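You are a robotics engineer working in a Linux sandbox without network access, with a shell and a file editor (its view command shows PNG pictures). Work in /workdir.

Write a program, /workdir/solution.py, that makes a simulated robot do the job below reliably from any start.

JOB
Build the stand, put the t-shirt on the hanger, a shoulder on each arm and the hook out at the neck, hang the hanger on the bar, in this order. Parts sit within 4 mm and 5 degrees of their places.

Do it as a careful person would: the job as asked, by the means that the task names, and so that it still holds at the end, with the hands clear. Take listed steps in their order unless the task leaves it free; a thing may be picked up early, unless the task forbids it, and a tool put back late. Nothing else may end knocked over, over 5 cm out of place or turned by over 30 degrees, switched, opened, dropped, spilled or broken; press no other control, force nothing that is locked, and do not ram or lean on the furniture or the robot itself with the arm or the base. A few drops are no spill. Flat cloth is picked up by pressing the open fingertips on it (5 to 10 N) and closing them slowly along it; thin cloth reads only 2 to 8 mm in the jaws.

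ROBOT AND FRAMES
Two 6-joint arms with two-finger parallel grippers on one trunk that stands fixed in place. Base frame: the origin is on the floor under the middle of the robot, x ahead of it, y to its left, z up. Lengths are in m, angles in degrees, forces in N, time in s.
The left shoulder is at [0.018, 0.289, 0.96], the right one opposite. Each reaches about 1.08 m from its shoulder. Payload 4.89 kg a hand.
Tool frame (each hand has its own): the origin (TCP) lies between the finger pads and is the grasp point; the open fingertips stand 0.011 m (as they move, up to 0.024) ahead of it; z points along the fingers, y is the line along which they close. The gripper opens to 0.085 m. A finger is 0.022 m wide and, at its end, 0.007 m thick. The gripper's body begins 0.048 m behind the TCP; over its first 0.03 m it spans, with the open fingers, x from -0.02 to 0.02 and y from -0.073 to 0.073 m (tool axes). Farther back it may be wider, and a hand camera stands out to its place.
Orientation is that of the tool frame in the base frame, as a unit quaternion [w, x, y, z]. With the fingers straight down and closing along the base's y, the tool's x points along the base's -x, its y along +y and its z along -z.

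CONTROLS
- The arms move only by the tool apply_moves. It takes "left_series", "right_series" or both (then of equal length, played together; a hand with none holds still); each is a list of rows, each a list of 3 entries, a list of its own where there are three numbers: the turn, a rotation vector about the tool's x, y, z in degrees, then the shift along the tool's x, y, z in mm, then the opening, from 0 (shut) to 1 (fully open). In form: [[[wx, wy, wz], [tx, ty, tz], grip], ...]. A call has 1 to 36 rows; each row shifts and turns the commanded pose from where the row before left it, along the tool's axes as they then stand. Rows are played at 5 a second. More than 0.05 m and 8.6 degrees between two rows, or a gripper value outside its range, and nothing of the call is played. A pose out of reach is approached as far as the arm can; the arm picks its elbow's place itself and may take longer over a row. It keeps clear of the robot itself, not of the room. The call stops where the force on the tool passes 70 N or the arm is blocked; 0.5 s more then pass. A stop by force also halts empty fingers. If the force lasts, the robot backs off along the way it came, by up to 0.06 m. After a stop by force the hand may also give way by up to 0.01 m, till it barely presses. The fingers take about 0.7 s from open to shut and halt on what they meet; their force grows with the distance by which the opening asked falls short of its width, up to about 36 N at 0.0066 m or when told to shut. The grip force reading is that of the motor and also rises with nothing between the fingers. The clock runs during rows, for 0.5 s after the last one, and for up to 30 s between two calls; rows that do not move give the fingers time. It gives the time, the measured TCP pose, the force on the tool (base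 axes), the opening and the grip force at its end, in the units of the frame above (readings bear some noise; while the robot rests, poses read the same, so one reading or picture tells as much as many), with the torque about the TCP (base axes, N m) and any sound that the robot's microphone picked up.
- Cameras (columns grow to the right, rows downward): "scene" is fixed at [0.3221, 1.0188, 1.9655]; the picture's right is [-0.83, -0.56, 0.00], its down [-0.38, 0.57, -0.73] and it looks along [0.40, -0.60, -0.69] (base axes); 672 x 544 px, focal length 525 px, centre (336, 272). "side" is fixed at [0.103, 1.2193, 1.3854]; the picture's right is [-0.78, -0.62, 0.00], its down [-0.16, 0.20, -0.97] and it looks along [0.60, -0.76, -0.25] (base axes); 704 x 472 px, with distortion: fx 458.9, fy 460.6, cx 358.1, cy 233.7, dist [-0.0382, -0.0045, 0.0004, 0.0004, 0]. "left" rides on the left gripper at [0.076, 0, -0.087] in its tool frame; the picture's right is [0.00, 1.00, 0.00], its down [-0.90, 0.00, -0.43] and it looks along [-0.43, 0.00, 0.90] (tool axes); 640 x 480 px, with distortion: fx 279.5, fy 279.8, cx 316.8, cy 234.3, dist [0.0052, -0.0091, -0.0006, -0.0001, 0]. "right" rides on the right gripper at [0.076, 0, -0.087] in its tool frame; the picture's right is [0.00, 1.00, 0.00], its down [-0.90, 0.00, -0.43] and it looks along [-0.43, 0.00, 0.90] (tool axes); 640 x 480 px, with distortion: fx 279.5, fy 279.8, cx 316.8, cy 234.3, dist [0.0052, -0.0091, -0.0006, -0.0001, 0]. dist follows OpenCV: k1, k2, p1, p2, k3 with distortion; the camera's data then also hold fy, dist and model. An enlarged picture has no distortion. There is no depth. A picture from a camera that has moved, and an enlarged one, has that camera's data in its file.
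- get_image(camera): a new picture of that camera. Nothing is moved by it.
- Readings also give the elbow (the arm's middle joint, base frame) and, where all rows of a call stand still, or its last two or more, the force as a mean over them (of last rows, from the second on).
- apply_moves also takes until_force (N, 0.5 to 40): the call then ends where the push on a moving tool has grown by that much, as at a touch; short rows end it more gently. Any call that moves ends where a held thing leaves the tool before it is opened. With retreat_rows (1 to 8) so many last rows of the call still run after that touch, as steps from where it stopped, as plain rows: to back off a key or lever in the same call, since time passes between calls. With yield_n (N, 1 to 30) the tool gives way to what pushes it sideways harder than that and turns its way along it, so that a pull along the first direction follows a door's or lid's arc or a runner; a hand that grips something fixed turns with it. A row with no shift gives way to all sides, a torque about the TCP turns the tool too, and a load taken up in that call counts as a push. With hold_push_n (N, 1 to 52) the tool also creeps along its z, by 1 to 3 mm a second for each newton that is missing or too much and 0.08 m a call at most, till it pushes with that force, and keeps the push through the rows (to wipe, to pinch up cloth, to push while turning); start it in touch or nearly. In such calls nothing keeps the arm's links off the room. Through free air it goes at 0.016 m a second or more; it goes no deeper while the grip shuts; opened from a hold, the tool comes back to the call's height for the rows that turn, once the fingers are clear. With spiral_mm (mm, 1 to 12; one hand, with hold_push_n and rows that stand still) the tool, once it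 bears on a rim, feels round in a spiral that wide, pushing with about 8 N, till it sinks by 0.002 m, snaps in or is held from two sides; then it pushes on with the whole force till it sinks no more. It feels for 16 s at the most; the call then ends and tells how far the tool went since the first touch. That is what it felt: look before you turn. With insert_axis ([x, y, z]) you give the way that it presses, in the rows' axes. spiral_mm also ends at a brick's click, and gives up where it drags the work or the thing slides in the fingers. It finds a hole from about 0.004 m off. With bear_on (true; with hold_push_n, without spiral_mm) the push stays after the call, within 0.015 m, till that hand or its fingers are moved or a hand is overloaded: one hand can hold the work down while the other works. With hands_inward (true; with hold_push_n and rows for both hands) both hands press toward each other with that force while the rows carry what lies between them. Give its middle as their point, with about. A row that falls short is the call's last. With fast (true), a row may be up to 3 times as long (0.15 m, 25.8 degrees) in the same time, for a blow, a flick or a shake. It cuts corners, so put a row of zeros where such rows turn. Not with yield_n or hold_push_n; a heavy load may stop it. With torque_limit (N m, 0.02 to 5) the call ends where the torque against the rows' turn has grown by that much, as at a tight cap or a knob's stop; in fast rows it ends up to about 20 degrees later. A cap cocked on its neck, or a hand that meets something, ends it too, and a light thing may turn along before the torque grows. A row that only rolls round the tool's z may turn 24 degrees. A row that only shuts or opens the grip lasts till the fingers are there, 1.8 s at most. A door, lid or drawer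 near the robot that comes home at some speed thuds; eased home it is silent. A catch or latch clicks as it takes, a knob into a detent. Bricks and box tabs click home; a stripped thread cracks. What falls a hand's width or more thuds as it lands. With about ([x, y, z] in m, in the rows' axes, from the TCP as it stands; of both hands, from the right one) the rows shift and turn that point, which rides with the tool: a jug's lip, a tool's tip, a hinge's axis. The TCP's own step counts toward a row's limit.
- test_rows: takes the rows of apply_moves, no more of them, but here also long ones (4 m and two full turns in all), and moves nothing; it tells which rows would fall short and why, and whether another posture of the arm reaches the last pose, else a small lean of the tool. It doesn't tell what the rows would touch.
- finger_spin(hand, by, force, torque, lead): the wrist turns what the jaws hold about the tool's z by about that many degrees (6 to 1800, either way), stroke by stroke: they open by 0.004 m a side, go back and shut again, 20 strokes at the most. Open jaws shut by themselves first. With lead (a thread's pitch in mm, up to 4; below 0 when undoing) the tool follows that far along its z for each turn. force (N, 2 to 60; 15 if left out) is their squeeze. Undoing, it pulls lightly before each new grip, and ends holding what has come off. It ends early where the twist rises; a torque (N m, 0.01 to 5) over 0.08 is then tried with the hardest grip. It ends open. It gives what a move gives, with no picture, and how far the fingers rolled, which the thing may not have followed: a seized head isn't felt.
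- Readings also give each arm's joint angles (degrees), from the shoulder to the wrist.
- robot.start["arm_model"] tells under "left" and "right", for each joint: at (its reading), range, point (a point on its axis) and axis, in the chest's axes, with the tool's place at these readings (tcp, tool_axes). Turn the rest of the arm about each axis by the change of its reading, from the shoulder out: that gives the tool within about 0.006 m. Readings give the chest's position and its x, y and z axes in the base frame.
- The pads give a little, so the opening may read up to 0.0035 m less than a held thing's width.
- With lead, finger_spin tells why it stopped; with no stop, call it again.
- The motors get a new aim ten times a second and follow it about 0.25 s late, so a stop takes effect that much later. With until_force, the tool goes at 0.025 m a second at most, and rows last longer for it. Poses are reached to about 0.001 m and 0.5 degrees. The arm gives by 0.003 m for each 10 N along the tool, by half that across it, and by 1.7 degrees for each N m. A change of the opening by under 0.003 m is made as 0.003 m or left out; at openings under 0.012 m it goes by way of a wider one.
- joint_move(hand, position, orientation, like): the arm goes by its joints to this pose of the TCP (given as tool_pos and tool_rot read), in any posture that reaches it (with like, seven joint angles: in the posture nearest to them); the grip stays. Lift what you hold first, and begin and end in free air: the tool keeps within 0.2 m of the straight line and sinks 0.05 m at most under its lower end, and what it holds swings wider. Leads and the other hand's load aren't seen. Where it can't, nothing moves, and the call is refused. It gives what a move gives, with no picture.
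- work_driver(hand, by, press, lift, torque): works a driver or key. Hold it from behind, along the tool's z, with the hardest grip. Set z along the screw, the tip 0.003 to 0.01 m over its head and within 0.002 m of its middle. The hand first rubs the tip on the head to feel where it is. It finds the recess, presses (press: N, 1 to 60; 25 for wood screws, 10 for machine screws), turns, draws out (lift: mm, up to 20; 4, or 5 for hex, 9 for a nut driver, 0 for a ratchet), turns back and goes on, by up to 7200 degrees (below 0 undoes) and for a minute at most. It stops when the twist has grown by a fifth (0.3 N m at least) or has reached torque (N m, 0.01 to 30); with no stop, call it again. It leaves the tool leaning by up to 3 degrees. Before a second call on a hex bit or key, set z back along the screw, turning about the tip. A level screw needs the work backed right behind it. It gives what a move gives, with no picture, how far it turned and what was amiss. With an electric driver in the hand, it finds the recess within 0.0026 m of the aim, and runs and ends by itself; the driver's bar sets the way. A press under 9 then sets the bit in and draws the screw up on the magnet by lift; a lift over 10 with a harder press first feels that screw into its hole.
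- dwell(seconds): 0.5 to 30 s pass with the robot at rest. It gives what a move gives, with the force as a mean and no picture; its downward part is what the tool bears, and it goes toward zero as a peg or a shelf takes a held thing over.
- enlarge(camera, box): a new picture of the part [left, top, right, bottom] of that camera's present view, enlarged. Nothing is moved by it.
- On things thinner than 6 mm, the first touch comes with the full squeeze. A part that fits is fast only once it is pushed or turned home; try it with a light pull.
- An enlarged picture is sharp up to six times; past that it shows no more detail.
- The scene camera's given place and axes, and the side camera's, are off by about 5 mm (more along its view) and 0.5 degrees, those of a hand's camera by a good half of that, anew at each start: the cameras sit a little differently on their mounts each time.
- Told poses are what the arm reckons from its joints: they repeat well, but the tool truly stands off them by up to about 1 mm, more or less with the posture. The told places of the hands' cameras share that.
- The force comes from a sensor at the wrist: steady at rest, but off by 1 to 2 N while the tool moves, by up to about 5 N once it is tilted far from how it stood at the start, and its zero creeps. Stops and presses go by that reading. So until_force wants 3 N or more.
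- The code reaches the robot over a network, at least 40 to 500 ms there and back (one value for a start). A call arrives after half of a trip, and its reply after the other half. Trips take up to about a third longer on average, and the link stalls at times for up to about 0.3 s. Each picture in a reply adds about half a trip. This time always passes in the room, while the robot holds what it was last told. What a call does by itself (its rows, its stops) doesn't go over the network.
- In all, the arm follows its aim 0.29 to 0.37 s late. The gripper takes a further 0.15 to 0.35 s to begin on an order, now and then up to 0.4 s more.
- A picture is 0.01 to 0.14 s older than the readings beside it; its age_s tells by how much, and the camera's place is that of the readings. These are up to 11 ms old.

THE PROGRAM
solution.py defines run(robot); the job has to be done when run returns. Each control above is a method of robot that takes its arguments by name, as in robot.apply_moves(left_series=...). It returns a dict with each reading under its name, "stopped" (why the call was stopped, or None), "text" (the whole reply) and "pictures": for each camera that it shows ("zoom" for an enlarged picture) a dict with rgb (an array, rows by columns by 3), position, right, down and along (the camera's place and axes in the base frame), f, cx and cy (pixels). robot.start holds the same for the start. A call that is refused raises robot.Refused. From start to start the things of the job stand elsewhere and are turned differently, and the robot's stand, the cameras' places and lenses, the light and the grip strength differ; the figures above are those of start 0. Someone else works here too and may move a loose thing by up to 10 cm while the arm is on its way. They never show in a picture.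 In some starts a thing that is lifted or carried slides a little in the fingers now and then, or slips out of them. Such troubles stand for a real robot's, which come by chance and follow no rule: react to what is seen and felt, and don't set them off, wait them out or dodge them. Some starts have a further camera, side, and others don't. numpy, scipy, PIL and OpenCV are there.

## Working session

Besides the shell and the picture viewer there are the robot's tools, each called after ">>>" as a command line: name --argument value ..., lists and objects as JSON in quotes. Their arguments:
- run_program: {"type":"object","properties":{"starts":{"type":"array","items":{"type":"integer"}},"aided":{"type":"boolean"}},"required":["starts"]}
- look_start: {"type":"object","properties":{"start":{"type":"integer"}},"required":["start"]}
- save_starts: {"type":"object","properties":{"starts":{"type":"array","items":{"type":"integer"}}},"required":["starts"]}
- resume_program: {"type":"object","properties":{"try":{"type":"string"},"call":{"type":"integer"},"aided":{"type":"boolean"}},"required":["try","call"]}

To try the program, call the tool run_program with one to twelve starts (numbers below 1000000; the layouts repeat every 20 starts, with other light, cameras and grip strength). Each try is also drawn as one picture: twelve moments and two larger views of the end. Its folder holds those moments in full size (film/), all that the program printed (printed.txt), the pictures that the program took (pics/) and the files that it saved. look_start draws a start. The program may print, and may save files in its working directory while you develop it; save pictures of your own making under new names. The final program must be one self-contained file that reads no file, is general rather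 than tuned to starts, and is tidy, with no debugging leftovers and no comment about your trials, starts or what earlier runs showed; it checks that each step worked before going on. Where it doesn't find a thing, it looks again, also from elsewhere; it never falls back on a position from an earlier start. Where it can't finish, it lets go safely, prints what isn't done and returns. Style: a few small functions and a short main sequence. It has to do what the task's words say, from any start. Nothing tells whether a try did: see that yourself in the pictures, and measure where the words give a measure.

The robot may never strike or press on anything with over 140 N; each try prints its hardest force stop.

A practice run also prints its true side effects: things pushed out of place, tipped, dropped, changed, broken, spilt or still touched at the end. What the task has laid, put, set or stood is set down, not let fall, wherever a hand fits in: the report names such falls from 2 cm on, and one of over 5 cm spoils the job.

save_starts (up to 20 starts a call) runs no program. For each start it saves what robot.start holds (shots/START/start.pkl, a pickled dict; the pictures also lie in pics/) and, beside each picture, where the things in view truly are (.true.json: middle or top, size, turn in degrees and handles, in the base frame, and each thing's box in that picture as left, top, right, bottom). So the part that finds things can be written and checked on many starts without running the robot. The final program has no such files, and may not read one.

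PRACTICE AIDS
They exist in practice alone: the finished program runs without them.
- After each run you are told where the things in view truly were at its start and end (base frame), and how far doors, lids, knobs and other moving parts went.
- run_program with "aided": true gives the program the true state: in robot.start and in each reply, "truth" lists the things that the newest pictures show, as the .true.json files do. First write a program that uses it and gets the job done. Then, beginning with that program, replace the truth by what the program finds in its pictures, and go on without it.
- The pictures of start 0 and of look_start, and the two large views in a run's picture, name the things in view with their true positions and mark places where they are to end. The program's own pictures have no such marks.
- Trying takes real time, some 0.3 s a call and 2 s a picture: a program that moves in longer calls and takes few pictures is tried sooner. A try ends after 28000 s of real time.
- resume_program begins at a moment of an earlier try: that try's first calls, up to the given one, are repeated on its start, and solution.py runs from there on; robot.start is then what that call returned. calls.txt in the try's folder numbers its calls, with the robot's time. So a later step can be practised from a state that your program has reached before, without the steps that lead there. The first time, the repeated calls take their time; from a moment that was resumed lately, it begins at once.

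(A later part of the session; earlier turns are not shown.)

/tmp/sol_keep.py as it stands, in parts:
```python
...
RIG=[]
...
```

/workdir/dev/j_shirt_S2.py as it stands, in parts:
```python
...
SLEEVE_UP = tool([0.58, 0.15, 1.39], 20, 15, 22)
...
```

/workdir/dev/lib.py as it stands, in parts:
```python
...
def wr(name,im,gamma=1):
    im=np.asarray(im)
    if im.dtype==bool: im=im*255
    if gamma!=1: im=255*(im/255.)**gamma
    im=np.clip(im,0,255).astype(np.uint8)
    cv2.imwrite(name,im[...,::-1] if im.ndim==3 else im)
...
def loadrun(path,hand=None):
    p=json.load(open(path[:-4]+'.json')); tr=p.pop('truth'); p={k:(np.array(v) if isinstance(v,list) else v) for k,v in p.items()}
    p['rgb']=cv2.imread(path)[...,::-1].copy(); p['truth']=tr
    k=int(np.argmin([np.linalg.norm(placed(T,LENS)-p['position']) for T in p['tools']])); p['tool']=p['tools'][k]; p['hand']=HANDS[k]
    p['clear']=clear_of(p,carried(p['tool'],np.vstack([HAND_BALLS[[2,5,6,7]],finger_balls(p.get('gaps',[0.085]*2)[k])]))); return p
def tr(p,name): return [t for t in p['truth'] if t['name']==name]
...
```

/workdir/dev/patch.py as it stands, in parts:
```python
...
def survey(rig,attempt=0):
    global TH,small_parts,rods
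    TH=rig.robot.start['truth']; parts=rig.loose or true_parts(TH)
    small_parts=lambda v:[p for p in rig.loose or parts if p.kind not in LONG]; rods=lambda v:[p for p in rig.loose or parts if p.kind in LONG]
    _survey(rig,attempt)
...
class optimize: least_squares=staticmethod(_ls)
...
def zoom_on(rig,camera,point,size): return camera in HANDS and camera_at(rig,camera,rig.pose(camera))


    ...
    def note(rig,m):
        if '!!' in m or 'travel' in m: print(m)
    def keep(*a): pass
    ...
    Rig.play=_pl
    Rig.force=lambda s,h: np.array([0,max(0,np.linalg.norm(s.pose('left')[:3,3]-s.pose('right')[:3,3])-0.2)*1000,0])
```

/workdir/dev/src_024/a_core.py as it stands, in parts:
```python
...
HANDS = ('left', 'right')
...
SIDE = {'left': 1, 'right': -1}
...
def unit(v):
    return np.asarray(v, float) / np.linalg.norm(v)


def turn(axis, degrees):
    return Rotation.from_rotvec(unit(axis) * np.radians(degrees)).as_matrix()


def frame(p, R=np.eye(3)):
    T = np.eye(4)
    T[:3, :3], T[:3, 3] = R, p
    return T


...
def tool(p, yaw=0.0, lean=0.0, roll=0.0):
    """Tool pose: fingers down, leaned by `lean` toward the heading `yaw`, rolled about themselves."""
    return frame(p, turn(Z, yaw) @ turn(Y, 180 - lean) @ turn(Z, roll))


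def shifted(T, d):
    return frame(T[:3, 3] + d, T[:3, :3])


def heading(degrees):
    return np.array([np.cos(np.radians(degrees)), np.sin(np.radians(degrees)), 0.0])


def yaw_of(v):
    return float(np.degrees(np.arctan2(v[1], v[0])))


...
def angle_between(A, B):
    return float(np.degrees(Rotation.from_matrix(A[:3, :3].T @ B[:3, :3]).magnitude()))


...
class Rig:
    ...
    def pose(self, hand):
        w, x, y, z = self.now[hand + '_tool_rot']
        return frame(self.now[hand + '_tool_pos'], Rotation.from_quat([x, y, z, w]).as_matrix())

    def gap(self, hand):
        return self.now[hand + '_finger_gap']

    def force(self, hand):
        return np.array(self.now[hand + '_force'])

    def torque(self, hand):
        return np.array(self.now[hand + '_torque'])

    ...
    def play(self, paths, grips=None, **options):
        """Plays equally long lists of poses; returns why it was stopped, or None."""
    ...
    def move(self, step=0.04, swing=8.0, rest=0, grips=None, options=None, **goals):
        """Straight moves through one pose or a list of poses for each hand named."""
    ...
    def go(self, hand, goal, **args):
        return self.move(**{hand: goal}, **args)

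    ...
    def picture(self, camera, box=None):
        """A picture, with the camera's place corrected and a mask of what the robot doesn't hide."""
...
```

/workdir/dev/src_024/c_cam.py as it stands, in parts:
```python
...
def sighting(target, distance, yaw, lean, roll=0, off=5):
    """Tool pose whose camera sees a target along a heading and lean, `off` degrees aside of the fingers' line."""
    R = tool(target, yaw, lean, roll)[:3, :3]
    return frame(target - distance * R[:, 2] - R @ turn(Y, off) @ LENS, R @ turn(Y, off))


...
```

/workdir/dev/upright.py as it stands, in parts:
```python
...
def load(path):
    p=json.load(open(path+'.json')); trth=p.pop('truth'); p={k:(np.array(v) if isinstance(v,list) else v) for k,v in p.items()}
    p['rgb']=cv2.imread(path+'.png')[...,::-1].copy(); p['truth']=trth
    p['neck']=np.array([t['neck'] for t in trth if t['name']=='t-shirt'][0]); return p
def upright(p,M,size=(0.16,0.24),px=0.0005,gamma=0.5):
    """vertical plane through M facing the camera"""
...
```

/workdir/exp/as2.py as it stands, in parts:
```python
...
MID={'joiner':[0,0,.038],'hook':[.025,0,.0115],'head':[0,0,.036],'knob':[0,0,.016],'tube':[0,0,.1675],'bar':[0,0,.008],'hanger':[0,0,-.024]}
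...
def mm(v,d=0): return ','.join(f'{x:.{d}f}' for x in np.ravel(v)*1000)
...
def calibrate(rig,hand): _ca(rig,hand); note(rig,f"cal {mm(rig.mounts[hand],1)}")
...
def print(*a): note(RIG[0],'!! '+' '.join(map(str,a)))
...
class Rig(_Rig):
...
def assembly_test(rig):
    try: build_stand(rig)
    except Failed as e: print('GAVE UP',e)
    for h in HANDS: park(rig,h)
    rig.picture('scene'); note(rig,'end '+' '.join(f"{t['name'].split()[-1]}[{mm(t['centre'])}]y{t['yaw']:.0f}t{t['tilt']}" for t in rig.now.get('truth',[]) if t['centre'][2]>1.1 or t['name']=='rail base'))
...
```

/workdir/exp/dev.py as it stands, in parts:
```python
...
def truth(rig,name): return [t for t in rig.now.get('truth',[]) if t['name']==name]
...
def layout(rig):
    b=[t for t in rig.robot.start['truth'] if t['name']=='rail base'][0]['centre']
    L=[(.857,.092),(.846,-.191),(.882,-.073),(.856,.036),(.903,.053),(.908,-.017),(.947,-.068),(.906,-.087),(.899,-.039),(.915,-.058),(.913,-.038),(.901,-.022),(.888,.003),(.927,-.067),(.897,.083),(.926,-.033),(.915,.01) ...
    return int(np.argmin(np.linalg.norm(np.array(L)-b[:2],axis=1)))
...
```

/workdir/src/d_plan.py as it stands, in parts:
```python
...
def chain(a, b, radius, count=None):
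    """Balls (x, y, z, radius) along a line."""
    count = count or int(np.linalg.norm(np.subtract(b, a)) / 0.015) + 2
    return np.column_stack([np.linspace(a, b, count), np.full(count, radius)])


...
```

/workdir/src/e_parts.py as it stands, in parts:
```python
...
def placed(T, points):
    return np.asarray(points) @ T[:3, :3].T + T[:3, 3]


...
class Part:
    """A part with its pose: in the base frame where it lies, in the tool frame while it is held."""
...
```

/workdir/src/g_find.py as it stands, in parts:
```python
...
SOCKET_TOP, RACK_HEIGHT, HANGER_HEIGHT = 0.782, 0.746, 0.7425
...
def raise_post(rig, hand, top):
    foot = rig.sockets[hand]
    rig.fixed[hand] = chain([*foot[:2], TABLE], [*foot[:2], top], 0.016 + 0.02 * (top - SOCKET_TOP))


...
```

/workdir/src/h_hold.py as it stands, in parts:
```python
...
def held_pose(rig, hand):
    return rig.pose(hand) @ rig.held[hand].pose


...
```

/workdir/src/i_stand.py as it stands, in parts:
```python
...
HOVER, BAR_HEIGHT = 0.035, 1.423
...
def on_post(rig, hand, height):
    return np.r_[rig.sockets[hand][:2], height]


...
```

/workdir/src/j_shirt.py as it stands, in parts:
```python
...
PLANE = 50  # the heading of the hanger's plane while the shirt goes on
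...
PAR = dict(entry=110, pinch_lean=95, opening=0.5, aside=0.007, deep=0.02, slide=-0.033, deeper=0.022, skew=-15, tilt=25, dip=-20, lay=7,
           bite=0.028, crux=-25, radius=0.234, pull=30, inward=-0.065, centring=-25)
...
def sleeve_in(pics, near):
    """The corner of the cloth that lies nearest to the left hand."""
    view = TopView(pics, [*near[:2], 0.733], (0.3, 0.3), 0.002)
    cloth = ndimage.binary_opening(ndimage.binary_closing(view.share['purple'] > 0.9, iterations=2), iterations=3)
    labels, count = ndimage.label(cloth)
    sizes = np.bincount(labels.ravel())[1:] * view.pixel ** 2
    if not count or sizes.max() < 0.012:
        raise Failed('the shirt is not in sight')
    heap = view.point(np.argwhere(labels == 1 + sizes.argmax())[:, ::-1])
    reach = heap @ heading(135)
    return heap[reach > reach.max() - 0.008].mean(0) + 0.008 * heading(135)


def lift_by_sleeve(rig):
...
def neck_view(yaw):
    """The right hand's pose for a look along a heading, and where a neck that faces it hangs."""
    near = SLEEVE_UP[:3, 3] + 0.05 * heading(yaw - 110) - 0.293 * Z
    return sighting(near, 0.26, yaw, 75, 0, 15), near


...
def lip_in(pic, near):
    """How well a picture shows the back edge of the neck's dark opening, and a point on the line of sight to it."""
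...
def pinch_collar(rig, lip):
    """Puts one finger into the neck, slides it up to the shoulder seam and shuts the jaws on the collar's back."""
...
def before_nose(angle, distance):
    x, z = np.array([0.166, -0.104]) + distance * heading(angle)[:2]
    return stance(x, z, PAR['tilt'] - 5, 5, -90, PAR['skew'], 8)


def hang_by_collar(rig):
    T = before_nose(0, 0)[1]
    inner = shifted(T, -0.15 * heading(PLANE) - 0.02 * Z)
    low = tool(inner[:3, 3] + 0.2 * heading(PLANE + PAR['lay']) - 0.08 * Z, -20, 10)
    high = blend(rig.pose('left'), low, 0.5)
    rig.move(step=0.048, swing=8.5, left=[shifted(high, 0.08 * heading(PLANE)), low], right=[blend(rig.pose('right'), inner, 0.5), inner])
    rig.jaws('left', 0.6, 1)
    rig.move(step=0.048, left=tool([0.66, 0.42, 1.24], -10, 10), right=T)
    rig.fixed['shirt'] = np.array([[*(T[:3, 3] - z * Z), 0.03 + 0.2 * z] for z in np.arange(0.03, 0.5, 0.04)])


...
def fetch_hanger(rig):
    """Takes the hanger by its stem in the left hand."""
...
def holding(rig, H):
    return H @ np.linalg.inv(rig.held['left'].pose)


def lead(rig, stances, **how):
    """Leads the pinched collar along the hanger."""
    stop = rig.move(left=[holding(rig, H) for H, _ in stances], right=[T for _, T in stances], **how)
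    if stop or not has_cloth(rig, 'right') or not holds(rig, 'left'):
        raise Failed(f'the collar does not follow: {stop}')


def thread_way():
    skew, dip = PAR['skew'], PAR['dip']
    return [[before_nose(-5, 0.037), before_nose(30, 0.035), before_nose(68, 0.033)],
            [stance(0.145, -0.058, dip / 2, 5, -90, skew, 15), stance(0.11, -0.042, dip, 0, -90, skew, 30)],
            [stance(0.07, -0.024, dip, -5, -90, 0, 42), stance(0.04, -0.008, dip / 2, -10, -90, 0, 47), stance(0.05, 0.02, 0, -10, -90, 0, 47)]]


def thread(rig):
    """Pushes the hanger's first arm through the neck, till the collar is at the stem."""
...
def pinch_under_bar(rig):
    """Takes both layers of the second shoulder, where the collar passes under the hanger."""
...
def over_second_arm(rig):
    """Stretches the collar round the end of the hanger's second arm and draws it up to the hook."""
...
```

```bash
cd /workdir && cat dev/fake.py dev/clear.py src/c_cam.py; cat /tmp/lip.py; ls runs | tail -15
```

```text
"""kinematic dry run of solution.py: python3 dev/fake.py START"""
import sys,pickle,json,glob,numpy as np,os,time
src=open('/workdir/solution.py').read(); G={}; exec(compile(src,'solution.py','exec'),G)
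from scipy.spatial.transform import Rotation
os.makedirs('/tmp/fk',exist_ok=True); os.chdir('/tmp/fk')
if os.path.exists('log.txt'): os.remove('log.txt')
G['keep']=lambda *a: None
if os.path.exists('/workdir/dev/patch.py'): exec(open('/workdir/dev/patch.py').read(),G)
class Fake:
    class Refused(Exception): pass
    def __init__(s,n):
        s.n=n
        s.start=pickle.load(open(f'/workdir/shots/{n}/start.pkl','rb'))
        th={}
        for f in glob.glob(f'/workdir/shots/{n}/pics/*.true.json'):
            for x in json.load(open(f))['things']: th[(x['name'],tuple(x['centre']))]=x
        s.start['truth']=list(th.values()); s.now=dict(s.start); s.now['text']=''
        for t in s.start['truth']:
            if t['name']=='t-shirt': t['neck']=[0.627,0.178,1.085]
        s.T={h:G['Rig'](s).pose(h) for h in ('left','right')}; s.calls=0; s.width={'left':0.002,'right':0.002}
    def apply_moves(s,**a):
        s.calls+=1
        for h in s.T:
            for w,t,g in a.get(h+'_series',[]):
                assert np.linalg.norm(w)<8.6*(3 if a.get('fast') else 1)+1e-6 and np.linalg.norm(t)<50*(3 if a.get('fast') else 1)+1e-6
                s.T[h]=s.T[h]@G['frame'](np.array(t)/1000,Rotation.from_rotvec(np.radians(w)).as_matrix())
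                s.now[h+'_finger_gap']=max(s.width[h],g*0.085)
            if a.get(h+'_series') and a.get('insert_axis'): s.T[h]=s.T[h]@G['frame'](np.array(a['insert_axis'])*G.get('SINK',0.013))
            q=G['joints_for'](h,s.T[h])
            if G['slack'](q)<0: sys.stderr.write(f'{s.n} {h} t={s.now["clock"]} bad {q}\n')
            x,y,z,w=Rotation.from_matrix(s.T[h][:3,:3]).as_quat()
            s.now[h+'_tool_rot']=[w,x,y,z]; s.now[h+'_tool_pos']=list(s.T[h][:3,3])
            if q is not None: s.now[h+'_joint angles']=list(np.insert(q,2,0))
        s.now['clock']=round(s.now['clock']+0.7+0.2*max(len(a.get(h+'_series',[])) for h in s.T),1)
        return dict(s.now)
    def dwell(s,seconds): s.now['clock']+=seconds; return dict(s.now)
    def get_image(s,camera): return dict(s.now,pictures=s.start['pictures'])
    def enlarge(s,camera,box): return dict(s.now,pictures={'zoom':s.start['pictures'][camera]})
np.set_printoptions(precision=3,suppress=True,linewidth=200)
for n in sys.argv[1:]:
    import io,contextlib,traceback
    buf=io.StringIO(); r=Fake(int(n)); t0=time.time()
    try:
        with contextlib.redirect_stdout(buf): G['run'](r)
        print(n,'ok',r.now['clock'],'calls',r.calls,'cpu',round(time.time()-t0),buf.getvalue()[-600:])
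    except Exception as e:
        print(n,buf.getvalue()[-600:]); tb=traceback.extract_tb(e.__traceback__); print(" > ".join(f"{f.name}:{f.lineno}" for f in tb[1:]), repr(e)[:200])
exec(open('/workdir/dev/lib.py').read())
import sys
BOX=[(0.011,0.008,-0.0135,0.024),(0.011,0.0165,-0.0135,0.016),(0.014,0.0165,-0.045,-0.0135),(0.02,0.03,-0.08,-0.045)]+[(0.008,0.026+0.035*s,-0.075,-0.021-0.037*s) for s in np.linspace(0,1,6)]
W=np.vstack([np.linspace(a,b,int(np.linalg.norm(b-a)/0.002)+2) for a,b,r in SOLIDS['hanger']])
def clear(H,T):
    p=placed(np.linalg.inv(T)@H,W)
    d=[np.linalg.norm(np.maximum(np.c_[abs(p[:,0])-x,abs(p[:,1])-y,np.maximum(a-p[:,2],p[:,2]-b)],0),axis=1).min() for x,y,a,b in BOX]
    return min(d[:2])-0.0025,min(d[2:])-0.0025,distances(np.c_[p,np.full(len(p),0.0025)],HAND_BALLS[[0,1,2,3,4,10]]).min()
def report(way):
    for a,b in zip(way[:1]+way,way):
        out=[]; qr=joints_for('right',b[1]); R=arm_balls('right',qr,0.002,NOTHING)
        for lean in (8,30):
            al=turn(X,-lean)@-Y; ql=joints_for('left',b[0]@aim(-0.006*al,al,-Z)); L=arm_balls('left',ql,0.006,NOTHING)
            out.append((round(slack(ql)),round(1000*distances(L,R).min()),round(1000*distances(L[12:],TRUNK).min())))
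        cs=(np.min([clear(np.eye(4),blend(np.linalg.inv(a[0])@a[1],np.linalg.inv(b[0])@b[1],s)) for s in np.linspace(0,1,6)],0)*1000).round().astype(int).tolist()
        print((placed(np.linalg.inv(b[0])@b[1],0.024*Z)[::2]*1000).round(),cs,out,'R',round(slack(qr)),'arm-hanger',round(1000*distances(R[:23],Part('hanger',b[0]).balls()).min()))
    print()
if __name__=='__main__':
    exec(' '.join(sys.argv[1:]))
    report([before_nose(-15,0.1),before_nose(-12,0.06)]+sum(thread_way(),[])+[stance(0.05,0.088,0,-10,-90,0,47),stance(0.045, 0.01, 5, -10,-90,0,47), stance(0.033, -0.006, 10, -10,-90,0,47)])
    report([under_bar(0.08),under_bar(0.0)]+sum(crux_way(),[])[:4]+sum(crux_way(),[])[5::2])


# ---------------------------------------------------------------- cameras

LENS = np.array([0.076, 0.0, -0.087])


def axes_of(pic):
    return np.array([pic['right'], pic['down'], pic['along']], float)


def lens_of(pic):
    K = np.array([[pic['f'], 0, pic['cx']], [0, pic.get('fy', pic['f']), pic['cy']], [0, 0, 1.0]])
    return K, np.array(pic.get('dist', np.zeros(5)), float)


def project(pic, points):
    """Pixel coordinates (pixel centres at whole numbers) of points in the base frame."""
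    c = (np.asarray(points, float) - pic['position']) @ axes_of(pic).T
    K, (k1, k2, p1, p2, k3) = lens_of(pic)
    depth = np.maximum(c[..., 2], 1e-4)
    x, y = c[..., 0] / depth, c[..., 1] / depth
    r2 = np.minimum(x * x + y * y, 3.0)
    gain = 1 + r2 * (k1 + r2 * (k2 + r2 * k3))
    u = x * gain + 2 * p1 * x * y + p2 * (r2 + 2 * x * x)
    v = y * gain + p1 * (r2 + 2 * y * y) + 2 * p2 * x * y
    return np.stack([K[0, 0] * u + K[0, 2], K[1, 1] * v + K[1, 2]], -1) - 0.5


def rays(pic, pixels):
    pixels = np.asarray(pixels, float)
    flat = cv2.undistortPoints(pixels.reshape(-1, 1, 2) + 0.5, *lens_of(pic)).reshape(-1, 2)
    d = np.column_stack([flat, np.ones(len(flat))]) @ axes_of(pic)
    return (d / np.linalg.norm(d, axis=1, keepdims=True)).reshape(pixels.shape[:-1] + (3,))


def on_level(pic, pixels, z):
    d = rays(pic, pixels)
    return pic['position'] + d * ((z - pic['position'][2]) / d[..., 2:])


def camera_at(rig, hand, T):
    R = T[:3, :3]
    return dict(rig.robot.start['pictures'][hand], position=T[:3, 3] + R @ LENS, right=R @ Y,
                down=R @ [-0.903, 0, -0.43], along=R @ [-0.43, 0, 0.903])


def in_view(pic, point):
    """Whether a hand camera shows a point, and not behind the gripper's body."""
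    u, v = project(pic, point)
    return bool(25 < u < 615 and 25 < v < 350)


def zoom_on(rig, camera, point, size):
    """Enlarged picture of a field `size` metres wide round a point."""
    pic = camera_at(rig, camera, rig.pose(camera)) if camera in HANDS else rig.robot.start['pictures'][camera]
    full = np.array(pic['rgb'].shape[1::-1])
    half = full / 2 * np.clip(size * pic['f'] / np.linalg.norm(point - pic['position']) / full[0], 1 / 6, 1)
    middle = np.clip(project(pic, point), half, full - half)
    return rig.picture(camera, np.round(np.r_[middle - half, middle + half]))


def sighting(target, distance, yaw, lean, roll=0, off=5):
    """Tool pose whose camera sees a target along a heading and lean, `off` degrees aside of the fingers' line."""
    R = tool(target, yaw, lean, roll)[:3, :3]
    return frame(target - distance * R[:, 2] - R @ turn(Y, off) @ LENS, R @ turn(Y, off))


def clear_of(pic, balls):
    """1 where none of the balls covers the picture."""
    mask = np.ones(pic['rgb'].shape[:2], np.float32)
    for ball in balls:
        towards = ball[:3] - pic['position']
        if towards @ pic['along'] > ball[3]:
            rim = project(pic, ball[:3] + (ball[3] + 0.003) * spokes(towards, 12))
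            cv2.fillConvexPoly(mask, np.clip(rim, -9999, 9999).astype(np.int32), 0)
    return mask
exec(open('/workdir/dev/upright.py').read())
import glob
LIP = np.array([(-21, -26), (-8, -18), (0, 0), (11, 23)])
def lip_in(pic, near):
    down, right = np.mgrid[-80:80, -120:120][..., None] / 1000
    grid = near + right * unit(np.cross(near - pic['position'], Z)) - down * Z
    pixels = project(pic, grid)
    r, g, b = np.moveaxis(cv2.GaussianBlur(sample(pic['rgb'].astype(np.float32), pixels), (0, 0), 1), -1, 0)
    cloth = (r > 1.3 * g) & (b > 0.88 * g - 3) & (sample(pic['clear'], pixels) > 0.99)
    dark = cloth * np.log(np.maximum(np.median(np.r_[r[cloth], 1]) / (r + 1), 1)).astype(np.float32)
    best = np.zeros(r.shape)
    for width in (0.7, 0.9, 1.1):
        contrasts = []
        for a, b in zip(LIP * [width, 1], LIP[1:] * [width, 1]):
            out = unit([b[1] - a[1], a[0] - b[0]])
            inside, outside = (cv2.line(np.zeros((81, 81), np.float32), *np.round(np.array([a, b]) + 40 + shift * out).astype(int).tolist(), 1, thick)
                               for shift, thick in ((-6, 8), (4, 4)))
            contrasts.append(cv2.filter2D(dark, -1, inside / inside.sum() - outside / outside.sum(), borderType=cv2.BORDER_REPLICATE))
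        best = np.maximum(best, np.cbrt(np.prod(np.maximum(contrasts, 0), 0)))
    return best.max(), grid.reshape(-1, 3)[best.argmax()]
ims=[]
for f in sorted(glob.glob('runs/024_start*/neck*.json'))+sorted(glob.glob('runs/022_start*/a0_right.json')):
    p=load(f[:-5]); p['clear']=np.ones(p['rgb'].shape[:2],np.float32); N=p['neck']
    s,M=lip_in(p,N+0.023*Z); r=unit(np.cross(N-p['position'],Z)); u,v=(M-N)@r*1000,(M-N)[2]*1000
    im=upright(p,N,(0.14,0.2),0.0008); cv2.circle(im,(int(87+u/0.8),int(125-v/0.8)),3,(255,255,0),-1)
    cv2.putText(im,f"{f.split('start')[1].split('/')[0]} e{yaw_of(N-p['position'])-yaw_of(N-SLEEVE_UP[:3,3]):.0f} {s:.2f}",(3,240),0,0.6,(0,255,255),2); ims.append(im)
ims+=[ims[0]*0]*(-len(ims)%10)
wr('/tmp/m1.png',np.vstack([np.hstack(ims[i:i+10]) for i in range(0,len(ims),10)]))
022_start24
022_start26
022_start5
024_start1
024_start10
024_start11
024_start12
024_start13
024_start16
024_start2
024_start20
024_start24
024_start26
024_start5
024_start59
```

```bash
cd /workdir && cat dev/upright.py dev/lib.py | head -80; ls runs/024_start1
```

```text
exec(open('/workdir/dev/lib.py').read())
def load(path):
    p=json.load(open(path+'.json')); trth=p.pop('truth'); p={k:(np.array(v) if isinstance(v,list) else v) for k,v in p.items()}
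    p['rgb']=cv2.imread(path+'.png')[...,::-1].copy(); p['truth']=trth
    p['neck']=np.array([t['neck'] for t in trth if t['name']=='t-shirt'][0]); return p
def upright(p,M,size=(0.16,0.24),px=0.0005,gamma=0.5):
    """vertical plane through M facing the camera"""
    d=unit((M-p['position'])*[1,1,0]); r=np.cross(d,Z)
    i,j=np.mgrid[:int(size[1]/px),:int(size[0]/px)]
    P=M+((j*px-size[0]/2)[...,None])*r+((size[1]/2-i*px)[...,None])*Z
    uv=project(p,P).astype(np.float32)
    im=(255*(cv2.remap(p['rgb'],uv[...,0],uv[...,1],cv2.INTER_CUBIC)/255.)**gamma).astype(np.uint8).copy()
    el=np.degrees(np.arcsin(unit(M-p['position'])[2]))
    cv2.putText(im,f'az {yaw_of(d):.0f} el {el:.0f}',(5,20),0,0.6,(255,255,0),1)
    cv2.circle(im,(im.shape[1]//2,im.shape[0]//2),3,(0,255,0),1)
    return im
import glob
for f in sorted(glob.glob('/workdir/src/[a-y]_*.py')): exec(compile(open(f).read(),f,'exec'))
import json, pickle, os, sys, time
np.set_printoptions(precision=4,suppress=True,linewidth=180)
def loadpic(path):
    p=json.load(open(path[:-4]+'.json')); p={k:(np.array(v) if isinstance(v,list) else v) for k,v in p.items()}
    p['rgb']=cv2.imread(path)[...,::-1].copy(); return p
def wr(name,im,gamma=1):
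    im=np.asarray(im)
    if im.dtype==bool: im=im*255
    if gamma!=1: im=255*(im/255.)**gamma
    im=np.clip(im,0,255).astype(np.uint8)
    cv2.imwrite(name,im[...,::-1] if im.ndim==3 else im)
def ortho(pic,centre,size,z,px=0.0005,yaw=0):
    """top view: image up = +x (rotated by yaw), image left = +y"""
    nx,ny=int(size[0]/px),int(size[1]/px)
    i,j=np.mgrid[:nx,:ny]
    P=np.array([centre[0],centre[1],z])+((nx/2-i)*px)[...,None]*heading(yaw)+((ny/2-j)*px)[...,None]*heading(yaw+90)
    uv=project(pic,P).astype(np.float32)
    return cv2.remap(pic['rgb'],uv[...,0],uv[...,1],cv2.INTER_CUBIC)
def loadrun(path,hand=None):
    p=json.load(open(path[:-4]+'.json')); tr=p.pop('truth'); p={k:(np.array(v) if isinstance(v,list) else v) for k,v in p.items()}
    p['rgb']=cv2.imread(path)[...,::-1].copy(); p['truth']=tr
    k=int(np.argmin([np.linalg.norm(placed(T,LENS)-p['position']) for T in p['tools']])); p['tool']=p['tools'][k]; p['hand']=HANDS[k]
    p['clear']=clear_of(p,carried(p['tool'],np.vstack([HAND_BALLS[[2,5,6,7]],finger_balls(p.get('gaps',[0.085]*2)[k])]))); return p
def tr(p,name): return [t for t in p['truth'] if t['name']==name]
NAMES={'joiner':'tube joiner','hook':'side hook','head':'post head','knob':'end knob','tube':'steel tube','bar':'top bar'}
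def alltruth(pics):
    return list({(t['name'],tuple(t['centre'])):t for p in pics for t in p['truth']}.values())
def overlay(p,T,solids,col=(0,255,0),im=None):
    im=(255*(p['rgb']/255.)**0.7).astype(np.uint8).copy() if im is None else im
    for u in project(p,outline(p['position'],T,solids)[0]): cv2.circle(im,tuple(np.round(u).astype(int)),1,col,-1)
    return im
def sheet(ims,cols,w,name='/tmp/m1.png'):
    ims=[cv2.resize(i,(w,w*3//4),interpolation=cv2.INTER_AREA) for i in ims]; ims+=[ims[0]*0]*(-len(ims)%cols)
    wr(name,np.vstack([np.hstack(ims[k:k+cols]) for k in range(0,len(ims),cols)]))
def loadraw(path,gap=0.085):
    """a picture from a run's pics/ folder"""
    p=loadpic(path); y=p['right']; z=unit(0.903*p['along']-0.43*p['down']); R=np.column_stack([np.cross(y,z),y,z]); p['tool']=frame(p['position']-R@LENS,R)
    p['clear']=clear_of(p,carried(p['tool'],np.vstack([HAND_BALLS[[2,5,6,7]],finger_balls(gap)]))); return p
1e_right.json
1e_right.png
1e_scene.json
1e_scene.png
1f_right.json
1f_right.png
1g_right.json
1g_right.png
1g_scene.json
1g_scene.png
1h_right.json
1h_right.png
1h_scene.json
1h_scene.png
b_right.json
b_right.png
c_right.json
c_right.png
calls.txt
d_right.json
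d_right.png
d_scene.json
d_scene.png
e_right.json
e_right.png
e_scene.json
e_scene.png
f_right.json
f_right.png
film
film.png
first
fit001.pkl
fit002.pkl
fit003.pkl
fit004.pkl
fit005.pkl
fit006.pkl
fit007.pkl
g_right.json
g_right.png
g_scene.json
g_scene.png
h_right.json
h_right.png
h_scene.json
h_scene.png
heap0.json
heap0.png
heap1.json
heap1.png
i_right.json
i_right.png
j_right.json
j_right.png
j_scene.json
j_scene.png
k_right.json
k_right.png
log.txt
mouth_right.json
mouth_right.png
neck59_0.json
neck59_0.png
neck59_1.json
neck59_1.png
neck76_0.json
neck76_0.png
neck76_1.json
neck76_1.png
pics
printed.txt
solution.py
```

```bash
cd /workdir && cat > /tmp/t1.py <<'E'
exec(open('/workdir/dev/upright.py').read())
for d in sorted(glob.glob('runs/024_start*/heap0.json')):
    pics=[loadrun(d.replace('0.json',f'{k}.png')) for k in (0,1)]
    s=tr(pics[0],'t-shirt') or tr(pics[1],'t-shirt'); c=np.array(s[0]['corners'][0])
    try: print(d[9:16],((sleeve_in(pics,np.array(s[0]['centre']))-c)*1000).round())
    except Exception as e: print(d,e)
ims=[]
for f in sorted(glob.glob('runs/024_start*/neck*.json'))+sorted(glob.glob('runs/022_start*/a0_right.json')):
    p=load(f[:-5]); p['clear']=np.ones(p['rgb'].shape[:2],np.float32); N=p['neck']
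    s,M=lip_in(p,N+0.023*Z); r=unit(np.cross(N-p['position'],Z)); u,v=(M-N)@r*1000,(M-N)[2]*1000
    im=upright(p,N,(0.14,0.2),0.0008); cv2.circle(im,(int(87+u/0.8),int(125-v/0.8)),3,(255,255,0),-1)
    cv2.putText(im,f"{f.split('start')[1].split('/')[0]} e{yaw_of(N-p['position'])-yaw_of(N-SLEEVE_UP[:3,3]):.0f} {s:.2f}",(3,240),0,0.6,(0,255,255),2); ims.append(im)
ims+=[ims[0]*0]*(-len(ims)%10)
wr('/tmp/m1.png',np.vstack([np.hstack(ims[i:i+10]) for i in range(0,len(ims),10)]))
E
python3 /tmp/t1.py
```

```text
start1/ [-4. -2. -1.]
start10 [-4. -2. -1.]
start11 [ 6.  0. -1.]
start12 [ 8.  1. -1.]
start13 [-15.  -2.  -1.]
start16 [ 4. -2. -1.]
start2/ [-0. -5. -1.]
start5/ [ 8.  1. -1.]
```

View /tmp/m1.png

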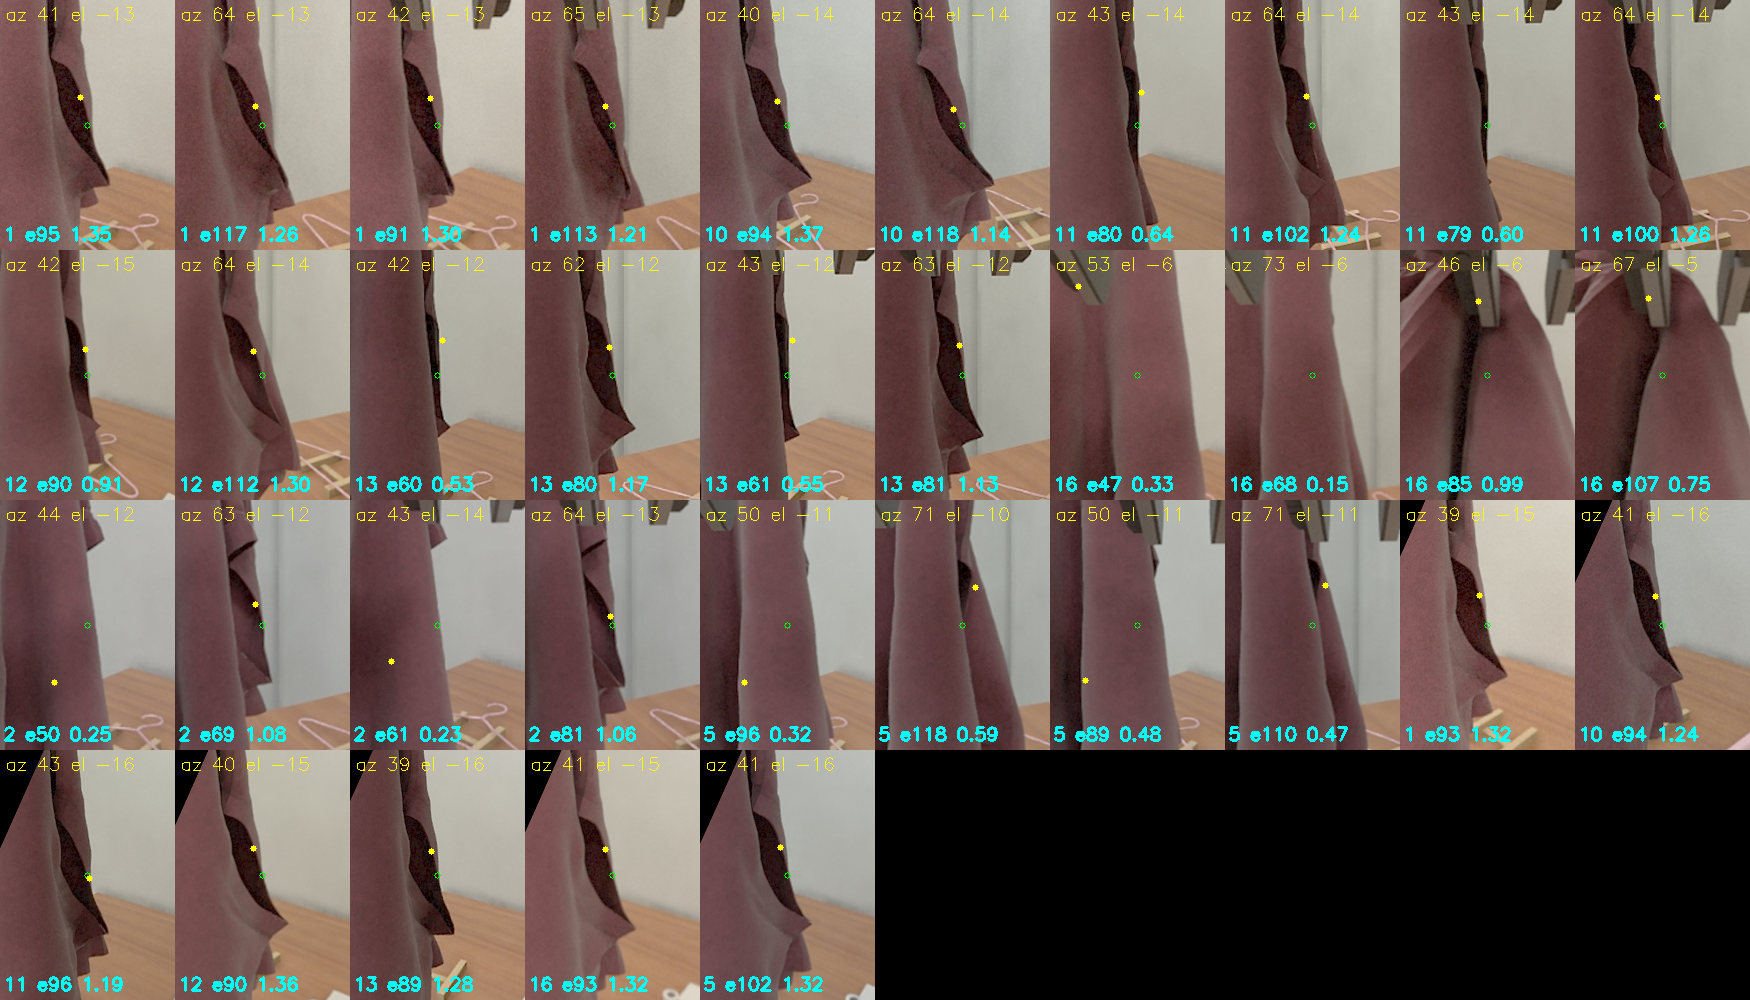

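```bash
cd /workdir && sed -i 's/mean(0) + 0.008 \* heading(135)/mean(0) + 0.005 * heading(135)/' src/j_shirt.py && cat > exp/sh15.py <<'E'
import os,glob
T0=time.time(); CAP=58*60; TAG=['']
class Late(Exception): pass
def shirt(rig): return (truth(rig,'t-shirt') or [None])[0]
ZERO={}
def tell(rig,m):
    s=shirt(rig); h=truth(rig,'hanger'); extra=''; T=rig.pose('right')
    if rig.held['left']:
        H=held_pose(rig,'left'); R=H[:3,:3]
        extra=f" tip [{mm((placed(T,0.024*Z)-H[:3,3])@R)}] FL {rig.force('left')@R} TL {rig.torque('left')@R}"
        if h: extra+=f" hanger [{mm((h[0]['centre']-placed(H,MID['hanger']))@R)}] tilt {h[0]['tilt']} yaw {h[0]['yaw']}"
        if s: extra+=f" neckH [{mm((s['neck']-H[:3,3])@R)}] sl {[mm((c-H[:3,3])@R) for c in np.array(s['own_corners'][2:])]}"
    with np.printoptions(precision=2): note(rig,f"{TAG[0]}{m} gaps {rig.gap('left')} {rig.gap('right')} F {rig.force('right')} neckR [{s and mm((s['neck']-T[:3,3])@T[:3,:3])}]{extra}")
def moment(rig,name):
    if name=='lift': FITS.append(f"{rig.force('right')}"); return
    keep(rig,TAG[0]+name+'_right',rig.picture('right'))
    if name in 'hlp': keep(rig,TAG[0]+name+'_left',rig.picture('left'))
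    if name in 'dfhnjl': keep(rig,TAG[0]+name+'_scene',zoom_on(rig,'scene',rig.pose('right')[:3,3]-0.08*Z,0.7))
    tell(rig,name)
    if time.time()-T0>CAP: raise Late
_si=sleeve_in
def sleeve_in(pics,near):
    rig=RIG[0]; p=np.array(shirt(rig)['corners'][0])
    for k,q in enumerate(pics): keep(rig,f'heap{k}',q)
    try: tip=_si(pics,near)
    except Exception as e: note(rig,f'sleeve {e!r}'); return p
    note(rig,f'sleeve err [{mm(tip-p)}]')
    return tip if np.linalg.norm(tip-p+[0.002,0.003,0])<0.005 else p
_li=lip_in
def lip_in(pic,near):
    rig=RIG[0]; keep(rig,f"neck{rig.now['clock']:.0f}",pic)
    if 'DRY' in globals(): return 0,near
    s,p=_li(pic,near); FITS.append(f'{s:.2f}'); return s,p
_fn=find_neck
def find_neck(rig):
    try: m=_fn(rig)
    except Failed as e: m=None
    N=np.array(shirt(rig)['neck']) if 'DRY' not in globals() else neck_view(PAR.get('az',60))[1]-0.023*Z
    az=yaw_of(N-SLEEVE_UP[:3,3]); R=turn(Z,az); lip=N+R@[-0.012,-0.010,0.023]
    note(rig,f"neck az {az:.0f} at [{mm((N-SLEEVE_UP[:3,3])@R)}] err [{m is not None and mm((m-lip)@R)}]")
    return m if m is not None and np.linalg.norm(m-lip)<0.015 else lip
_ei=ear_in
def ear_in(pic,H):
    rig=RIG[0]; keep(rig,TAG[0]+'ear_right',pic); tell(rig,'ear')
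    if 'DRY' in globals(): return 0.0
    x=_ei(pic,H); note(rig,f'ear x {x:.3f}'); return x
_mh=measure_hanger
def measure_hanger(rig,camera,play):
    a=rig.held['left'].pose; _mh(rig,camera,play); D=np.linalg.inv(a)@rig.held['left'].pose
    note(rig,f"measured [{mm(D[:3,3],1)}] {np.degrees(Rotation.from_matrix(D[:3,:3]).as_rotvec())}")
def virtual_stand(rig):
    for h in HANDS: raise_post(rig,h,1.462); rig.fixed[h,'hook']=chain(on_post(rig,h,1.12),on_post(rig,h,1.12)+0.06*SIDE[h]*Y,0.012)
    rig.fixed['bar'] = chain(*(on_post(rig, h, BAR_HEIGHT) for h in HANDS), 0.02)
VARIANTS={1:{},
 10:dict(opening=0.3,entry=105,skew=0,radius=0.238,lay=30),
 11:dict(opening=0.8,entry=118,skew=-30,dip=0,bite=0.022,crux=-10),
 16:dict(pinch_lean=108,slide=-0.028,tilt=35,dip=-35,radius=0.242,crux=-40),
 5:dict(pinch_lean=85,deep=0.026,deeper=0.028,slide=-0.04,skew=0,bite=0.036,lay=-20),
 12:dict(entry=118,slide=-0.042,tilt=35,dip=0,radius=0.246),
 13:dict(opening=0.3,entry=118,deep=0.026,deeper=0.03,dip=-35,crux=-10,radius=0.238),
 2:dict(opening=0.8,entry=105,slide=-0.028,skew=0,tilt=35,bite=0.022,radius=0.24),
 18:dict(pinch_lean=108,deep=0.015,deeper=0.02,aside=0.009,skew=-30,crux=-40,bite=0.034,radius=0.238)}
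def again(rig,step,changes,undo=None):
    for k,change in enumerate(changes+[None]):
        TAG[0]=str(k) if k else ''
        try: step(); break
        except Failed as e:
            if change is None: raise
            print(e)
            if undo: undo(e)
            PAR.update(change)
    TAG[0]=''
def show(rig,name,S):
    keep(rig,name+'_right',rig.picture('right')); keep(rig,name+'_scene',zoom_on(rig,'scene',S-0.2*Z,0.9)); tell(rig,name)
    if time.time()-T0>CAP: raise Late
def shirt_test(rig,n,built=False):
    PAR.update(VARIANTS.get(n,{})); note(rig,str(VARIANTS.get(n)))
    if not built:
        for h in HANDS: calibrate(rig,h)
        survey(rig); virtual_stand(rig)
    t=(truth(rig,'hanger') or [t for t in rig.robot.start['truth'] if t['name']=='hanger'])[0]
    H=frame(np.r_[t['centre'][:2],HANGER_HEIGHT]+0.024*heading(t['yaw']+90),turn(Z,t['yaw']+180)@turn(X,90))
    seen=[p for p in rig.loose if p.kind=='hanger']
    if not seen or np.linalg.norm((seen[0].pose-H)[:3,3])>0.015 or angle_between(seen[0].pose,H)>5:
        note(rig,f"hanger seen {[(p.score,(p.pose-H)[:3,3],angle_between(p.pose,H)) for p in seen]}"); rig.loose=[p for p in rig.loose if p.kind!='hanger']+[Part('hanger',H)]
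    again(rig,lambda:lift_by_sleeve(rig),[{}])
    again(rig,lambda:pinch_collar(rig,find_neck(rig)),[dict(entry=112,opening=0.4,deep=0.03,deeper=0.035,slide=-0.035,pinch_lean=95),dict(entry=125,slide=-0.02,deep=0.035,deeper=0.045)])
    hang_by_collar(rig); keep(rig,'mouth_right',rig.picture('right')); tell(rig,'hung')
    again(rig,lambda:fetch_hanger(rig),[{}])
    def back(e):
        if 'did not go' not in str(e): raise e
        lead(rig,sum(thread_way(),[])[::-1]+[before_nose(0,0.11)])
    again(rig,lambda:thread(rig),[dict(skew=-25 if PAR['skew']>-10 else 10,tilt=40)],back)
    again(rig,lambda:pinch_under_bar(rig),[dict(bite=0.04)])
    over_second_arm(rig)
    S=np.array([0.55,0.05,1.36]); H=frame(S,turn(Z,35)); at=lambda R=np.eye(3),d=0*Z: holding(rig,shifted(H@frame(0*Z,R),d))
    rig.move(right=[tool([0.36,-0.36,1.33],50,35),tool([0.56,-0.42,1.28],70,60)],left=[rig.pose('left'),at()],step=0.048)
    rig.go('right',sighting(S-0.15*Z,0.45,100,80,0,15),step=0.048); show(rig,'z',S)
    rig.go('left',[at(turn(Y,a)) for a in (-35,35,0)],rest=2); show(rig,'y',S)
    rig.play({'left':[at(d=z*Z) for z in (0.06,0.06,-0.06,-0.06,0.06,0.06,-0.06,-0.06,0,0,0)]},fast=True); show(rig,'x',S)
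    rig.play({'left':[at(turn(Z,a)) for a in (-12,-12,12,12,-12,-12,12,12,0,0,0)]},fast=True); show(rig,'w',S)
def run(robot):
    rig=Rig(robot); n=layout(rig); built=n in (0,4,6,19) and 'DRY' not in globals()
    if built:
        assembly_test(rig)
        if 'bar' not in rig.fixed or any(rig.held.values()): return
    try: shirt_test(rig,n,built)
    except (Failed,Late) as e: print('GAVE UP',repr(e))
E
python3 - <<'E'
s=open('/workdir/dev/patch.py').read()
s=s[:s.index("    Rig.force=lambda")]+"    Rig.force=lambda s,h: np.array([0,0,(s.pose('right')[2,3]-s.pose('left')[2,3])*60])\n"
open('/workdir/dev/patch.py','w').write(s)
E
./build.sh exp/dev.py exp/as2.py exp/sh15.py; timeout 500 python3 dev/fake.py 1 2 5 10 11 12 13 16 18
```

```text
1 ok 71.6 calls 32 cpu 9 haL-0/104 travel left to [ 0.456 -0.196  1.18 ] [ 47.66   34.25  102.2   239.606  92.713 -21.196] at [ -1.631  70.397  27.43  111.675  87.919  -8.378]: ''
the left arm has no free way
GAVE UP Failed('the left arm has no free way')

2 ok 72.4 calls 32 cpu 6 haL-2/116 travel left to [ 0.456 -0.196  1.179] [ 43.528  39.459  99.069 251.16   80.592 -28.816] at [ -7.146  76.609  20.237 122.755  87.747  -4.628]: ''
the left arm has no free way
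GAVE UP Failed('the left arm has no free way')

5 ok 70.6 calls 32 cpu 6 haL0/98 travel left to [ 0.455 -0.196  1.18 ] [ 48.141  30.473 103.993 231.406  94.091 -30.741] at [ -9.672  67.571  30.934 106.502  89.767  -1.656]: ''
the left arm has no free way
GAVE UP Failed('the left arm has no free way')

10 ok 71.2 calls 32 cpu 6 haL-0/104 travel left to [ 0.456 -0.196  1.18 ] [ 46.567  33.33  103.089 238.514  89.473 -30.641] at [ -8.329  72.337  23.416 109.334  86.567 -13.92 ]: ''
the left arm has no free way
GAVE UP Failed('the left arm has no free way')

11 ok 71.0 calls 32 cpu 7 haL0/98 travel left to [ 0.455 -0.196  1.18 ] [ 48.141  30.473 103.993 231.406  94.091 -30.741] at [-13.098  59.626  46.643 113.739  87.128 -20.91 ]: ''
the left arm has no free way
GAVE UP Failed('the left arm has no free way')

12 ok 71.2 calls 32 cpu 6 haL-1/107 travel left to [ 0.456 -0.196  1.179] [ 45.785  34.822 102.363 241.871  87.189 -30.384] at [-10.247  74.15   21.027 112.011  87.596  -7.891]: ''
the left arm has no free way
GAVE UP Failed('the left arm has no free way')

13 ok 71.8 calls 32 cpu 7 haL-0/104 travel left to [ 0.456 -0.196  1.18 ] [ 46.567  33.33  103.089 238.514  89.473 -30.641] at [ -5.387  73.825  20.463 108.198  91.596   6.418]: ''
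the left arm has no free way
GAVE UP Failed('the left arm has no free way')

16 ok 71.4 calls 32 cpu 6 haL0/98 travel left to [ 0.455 -0.196  1.18 ] [ 48.141  30.473 103.993 231.406  94.091 -30.741] at [-12.63   70.435  24.981 102.754  86.802 -23.425]: ''
the left arm has no free way
GAVE UP Failed('the left arm has no free way')

18 ok 70.8 calls 32 cpu 7 haL0/98 CLOSE 69.1 (np.float64(0.015), 'left', 0, 0) travel left to [ 0.455 -0.196  1.18 ] [ 48.141  30.473 103.993 231.406  94.091 -30.741] at [ -6.524  66.932  32.219 107.144  90.345   2.452]: ''
the left arm has no free way
GAVE UP Failed('the left arm has no free way')
```

```bash
cd /workdir && python3 - <<'E'
s=open('src/j_shirt.py').read()
s=s.replace("""    T = before_nose(0, 0)[1]
    inner = shifted(T, -0.15 * heading(PLANE) - 0.02 * Z)""","""    T = before_nose(-15, 0.1)[1]
    inner = shifted(T, -0.22 * heading(PLANE) - 0.02 * Z)""")
open('src/j_shirt.py','w').write(s)
E
./build.sh exp/dev.py exp/as2.py exp/sh15.py; timeout 500 python3 dev/fake.py 1 2 5 10 11 12 13 16 18 | cut -c1-700; grep -n LIMITS src/b_kin.py | head -2
```

```text
1 ok 142.1 calls 63 cpu 7 haL-0/104 CLOSE 95.0 (np.float64(0.016), 'left', 1, 4) CLOSE 100.7 (np.float64(0.009), 'left', 1, 3) CLOSE 102.2 (np.float64(0.009), 'right', 1, 0) SLACK right 106.9 1 [ -38.606   12.246  104.61    34.101   37.745 -178.042]
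SLACK right 112.2 9 [ -77.027  -40.203  146.538   18.493   37.047 -178.277]
CLOSE 115.5 (np.float64(-0.006), 'left', 1, 0) 
2 ok 164.1 calls 65 cpu 2 haL-2/116 CLOSE 117.2 (np.float64(0.016), 'left', 1, 4) CLOSE 122.9 (np.float64(0.009), 'left', 1, 3) CLOSE 124.4 (np.float64(0.009), 'right', 1, 0) SLACK right 129.1 1 [ -38.772   12.214  104.687   34.119   37.91  -178.076]
CLOSE 132.0 (np.float64(-0.006), 'right', 1, 2) CLOSE 133.5 (np.float64(-0.006), 'right', 1, 0) SLACK right 134.4 8 [ -77.027  -40.203  146.538   18.493   37.047 -178.277]
CLOSE 137.5 (np.float64(0.006), 'left', 1, 0) 
5 ok 143.7 calls 63 cpu 5 haL0/98 SLACK left 70.6 58 None
CLOSE 96.6 (np.float64(0.016), 'left', 1, 4) CLOSE 102.3 (np.float64(0.009), 'left', 1, 3) CLOSE 103.8 (np.float64(0.009), 'right', 1, 0) SLACK right 108.5 1 [ -38.384   12.289  104.506   34.077   37.525 -177.996]
SLACK right 113.8 9 [ -77.027  -40.203  146.538   18.493   37.047 -178.277]
CLOSE 117.1 (np.float64(-0.016), 'left', 1, 0) 
10 ok 140.4 calls 62 cpu 6 haL-0/104 CLOSE 93.3 (np.float64(0.016), 'left', 1, 4) CLOSE 99.0 (np.float64(0.009), 'left', 1, 3) CLOSE 100.5 (np.float64(0.009), 'right', 1, 0) SLACK right 105.2 1 [ -38.384   12.289  104.506   34.077   37.525 -177.996]
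SLACK right 110.5 9 [ -77.027  -40.203  146.538   18.493   37.047 -178.277]
CLOSE 113.8 (np.float64(-0.007), 'left', 1, 0) 
11 ok 153.0 calls 64 cpu 5 haL0/98 SLACK left 70.8 58 None
CLOSE 105.3 (np.float64(0.016), 'left', 1, 6) CLOSE 111.4 (np.float64(0.009), 'left', 1, 3) CLOSE 112.9 (np.float64(0.009), 'right', 1, 0) SLACK right 117.6 1 [ -38.772   12.214  104.687   34.119   37.91  -178.076]
SLACK right 122.9 9 [-76.447 -35.039 150.28   22.717  36.473 177.97 ]
CLOSE 125.8 (np.float64(0.018), 'left', 1, 1) 
12 ok 150.0 calls 64 cpu 4 haL-1/107 SLACK left 71.0 56 None
CLOSE 102.3 (np.float64(0.016), 'left', 1, 6) CLOSE 108.4 (np.float64(0.009), 'left', 1, 3) CLOSE 109.9 (np.float64(0.009), 'right', 1, 0) SLACK right 114.6 1 [ -38.772   12.214  104.687   34.119   37.91  -178.076]
CLOSE 117.5 (np.float64(0.014), 'right', 1, 2) CLOSE 119.0 (np.float64(0.014), 'right', 1, 0) SLACK right 119.9 9 [-76.447 -35.039 150.28   22.717  36.473 177.97 ]

13 ok 71.6 calls 32 cpu 6 haL-0/104 travel left to [ 0.456 -0.196  1.18 ] [ 46.567  33.33  103.089 238.514  89.473 -30.641] at [ -5.387  73.825  20.463 108.198  91.596   6.418]: ''
the left arm has no free way
GAVE UP Failed('the left arm has no free way')

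16 ok 71.0 calls 32 cpu 6 haL0/98 travel left to [ 0.455 -0.196  1.18 ] [ 48.141  30.473 103.993 231.406  94.091 -30.741] at [-12.63   70.435  24.981 102.754  86.802 -23.425]: ''
the left arm has no free way
GAVE UP Failed('the left arm has no free way')

18 ok 70.6 calls 32 cpu 6 haL0/98 CLOSE 68.9 (np.float64(0.015), 'left', 0, 0) travel left to [ 0.455 -0.196  1.18 ] [ 48.141  30.473 103.993 231.406  94.091 -30.741] at [ -6.524  66.932  32.219 107.144  90.345   2.452]: ''
the left arm has no free way
GAVE UP Failed('the left arm has no free way')

8:LIMITS = np.array([[-170, 170], [-95, 112], [2, 164], [-66, 273], [-170, 170], [-175, 175]], float)
64:    return float(min(np.min(q - LIMITS[:, 0]), np.min(LIMITS[:, 1] - q), q[2] - 12, abs(q[4]) - 15, 165 - abs(q[4])))11 right t=122.9 bad [ -82.524  -42.339  148.268   21.836   42.676 -175.65 ]
12 right t=119.9 bad [ -82.524  -42.339  148.268   21.836   42.676 -175.65 ]
```

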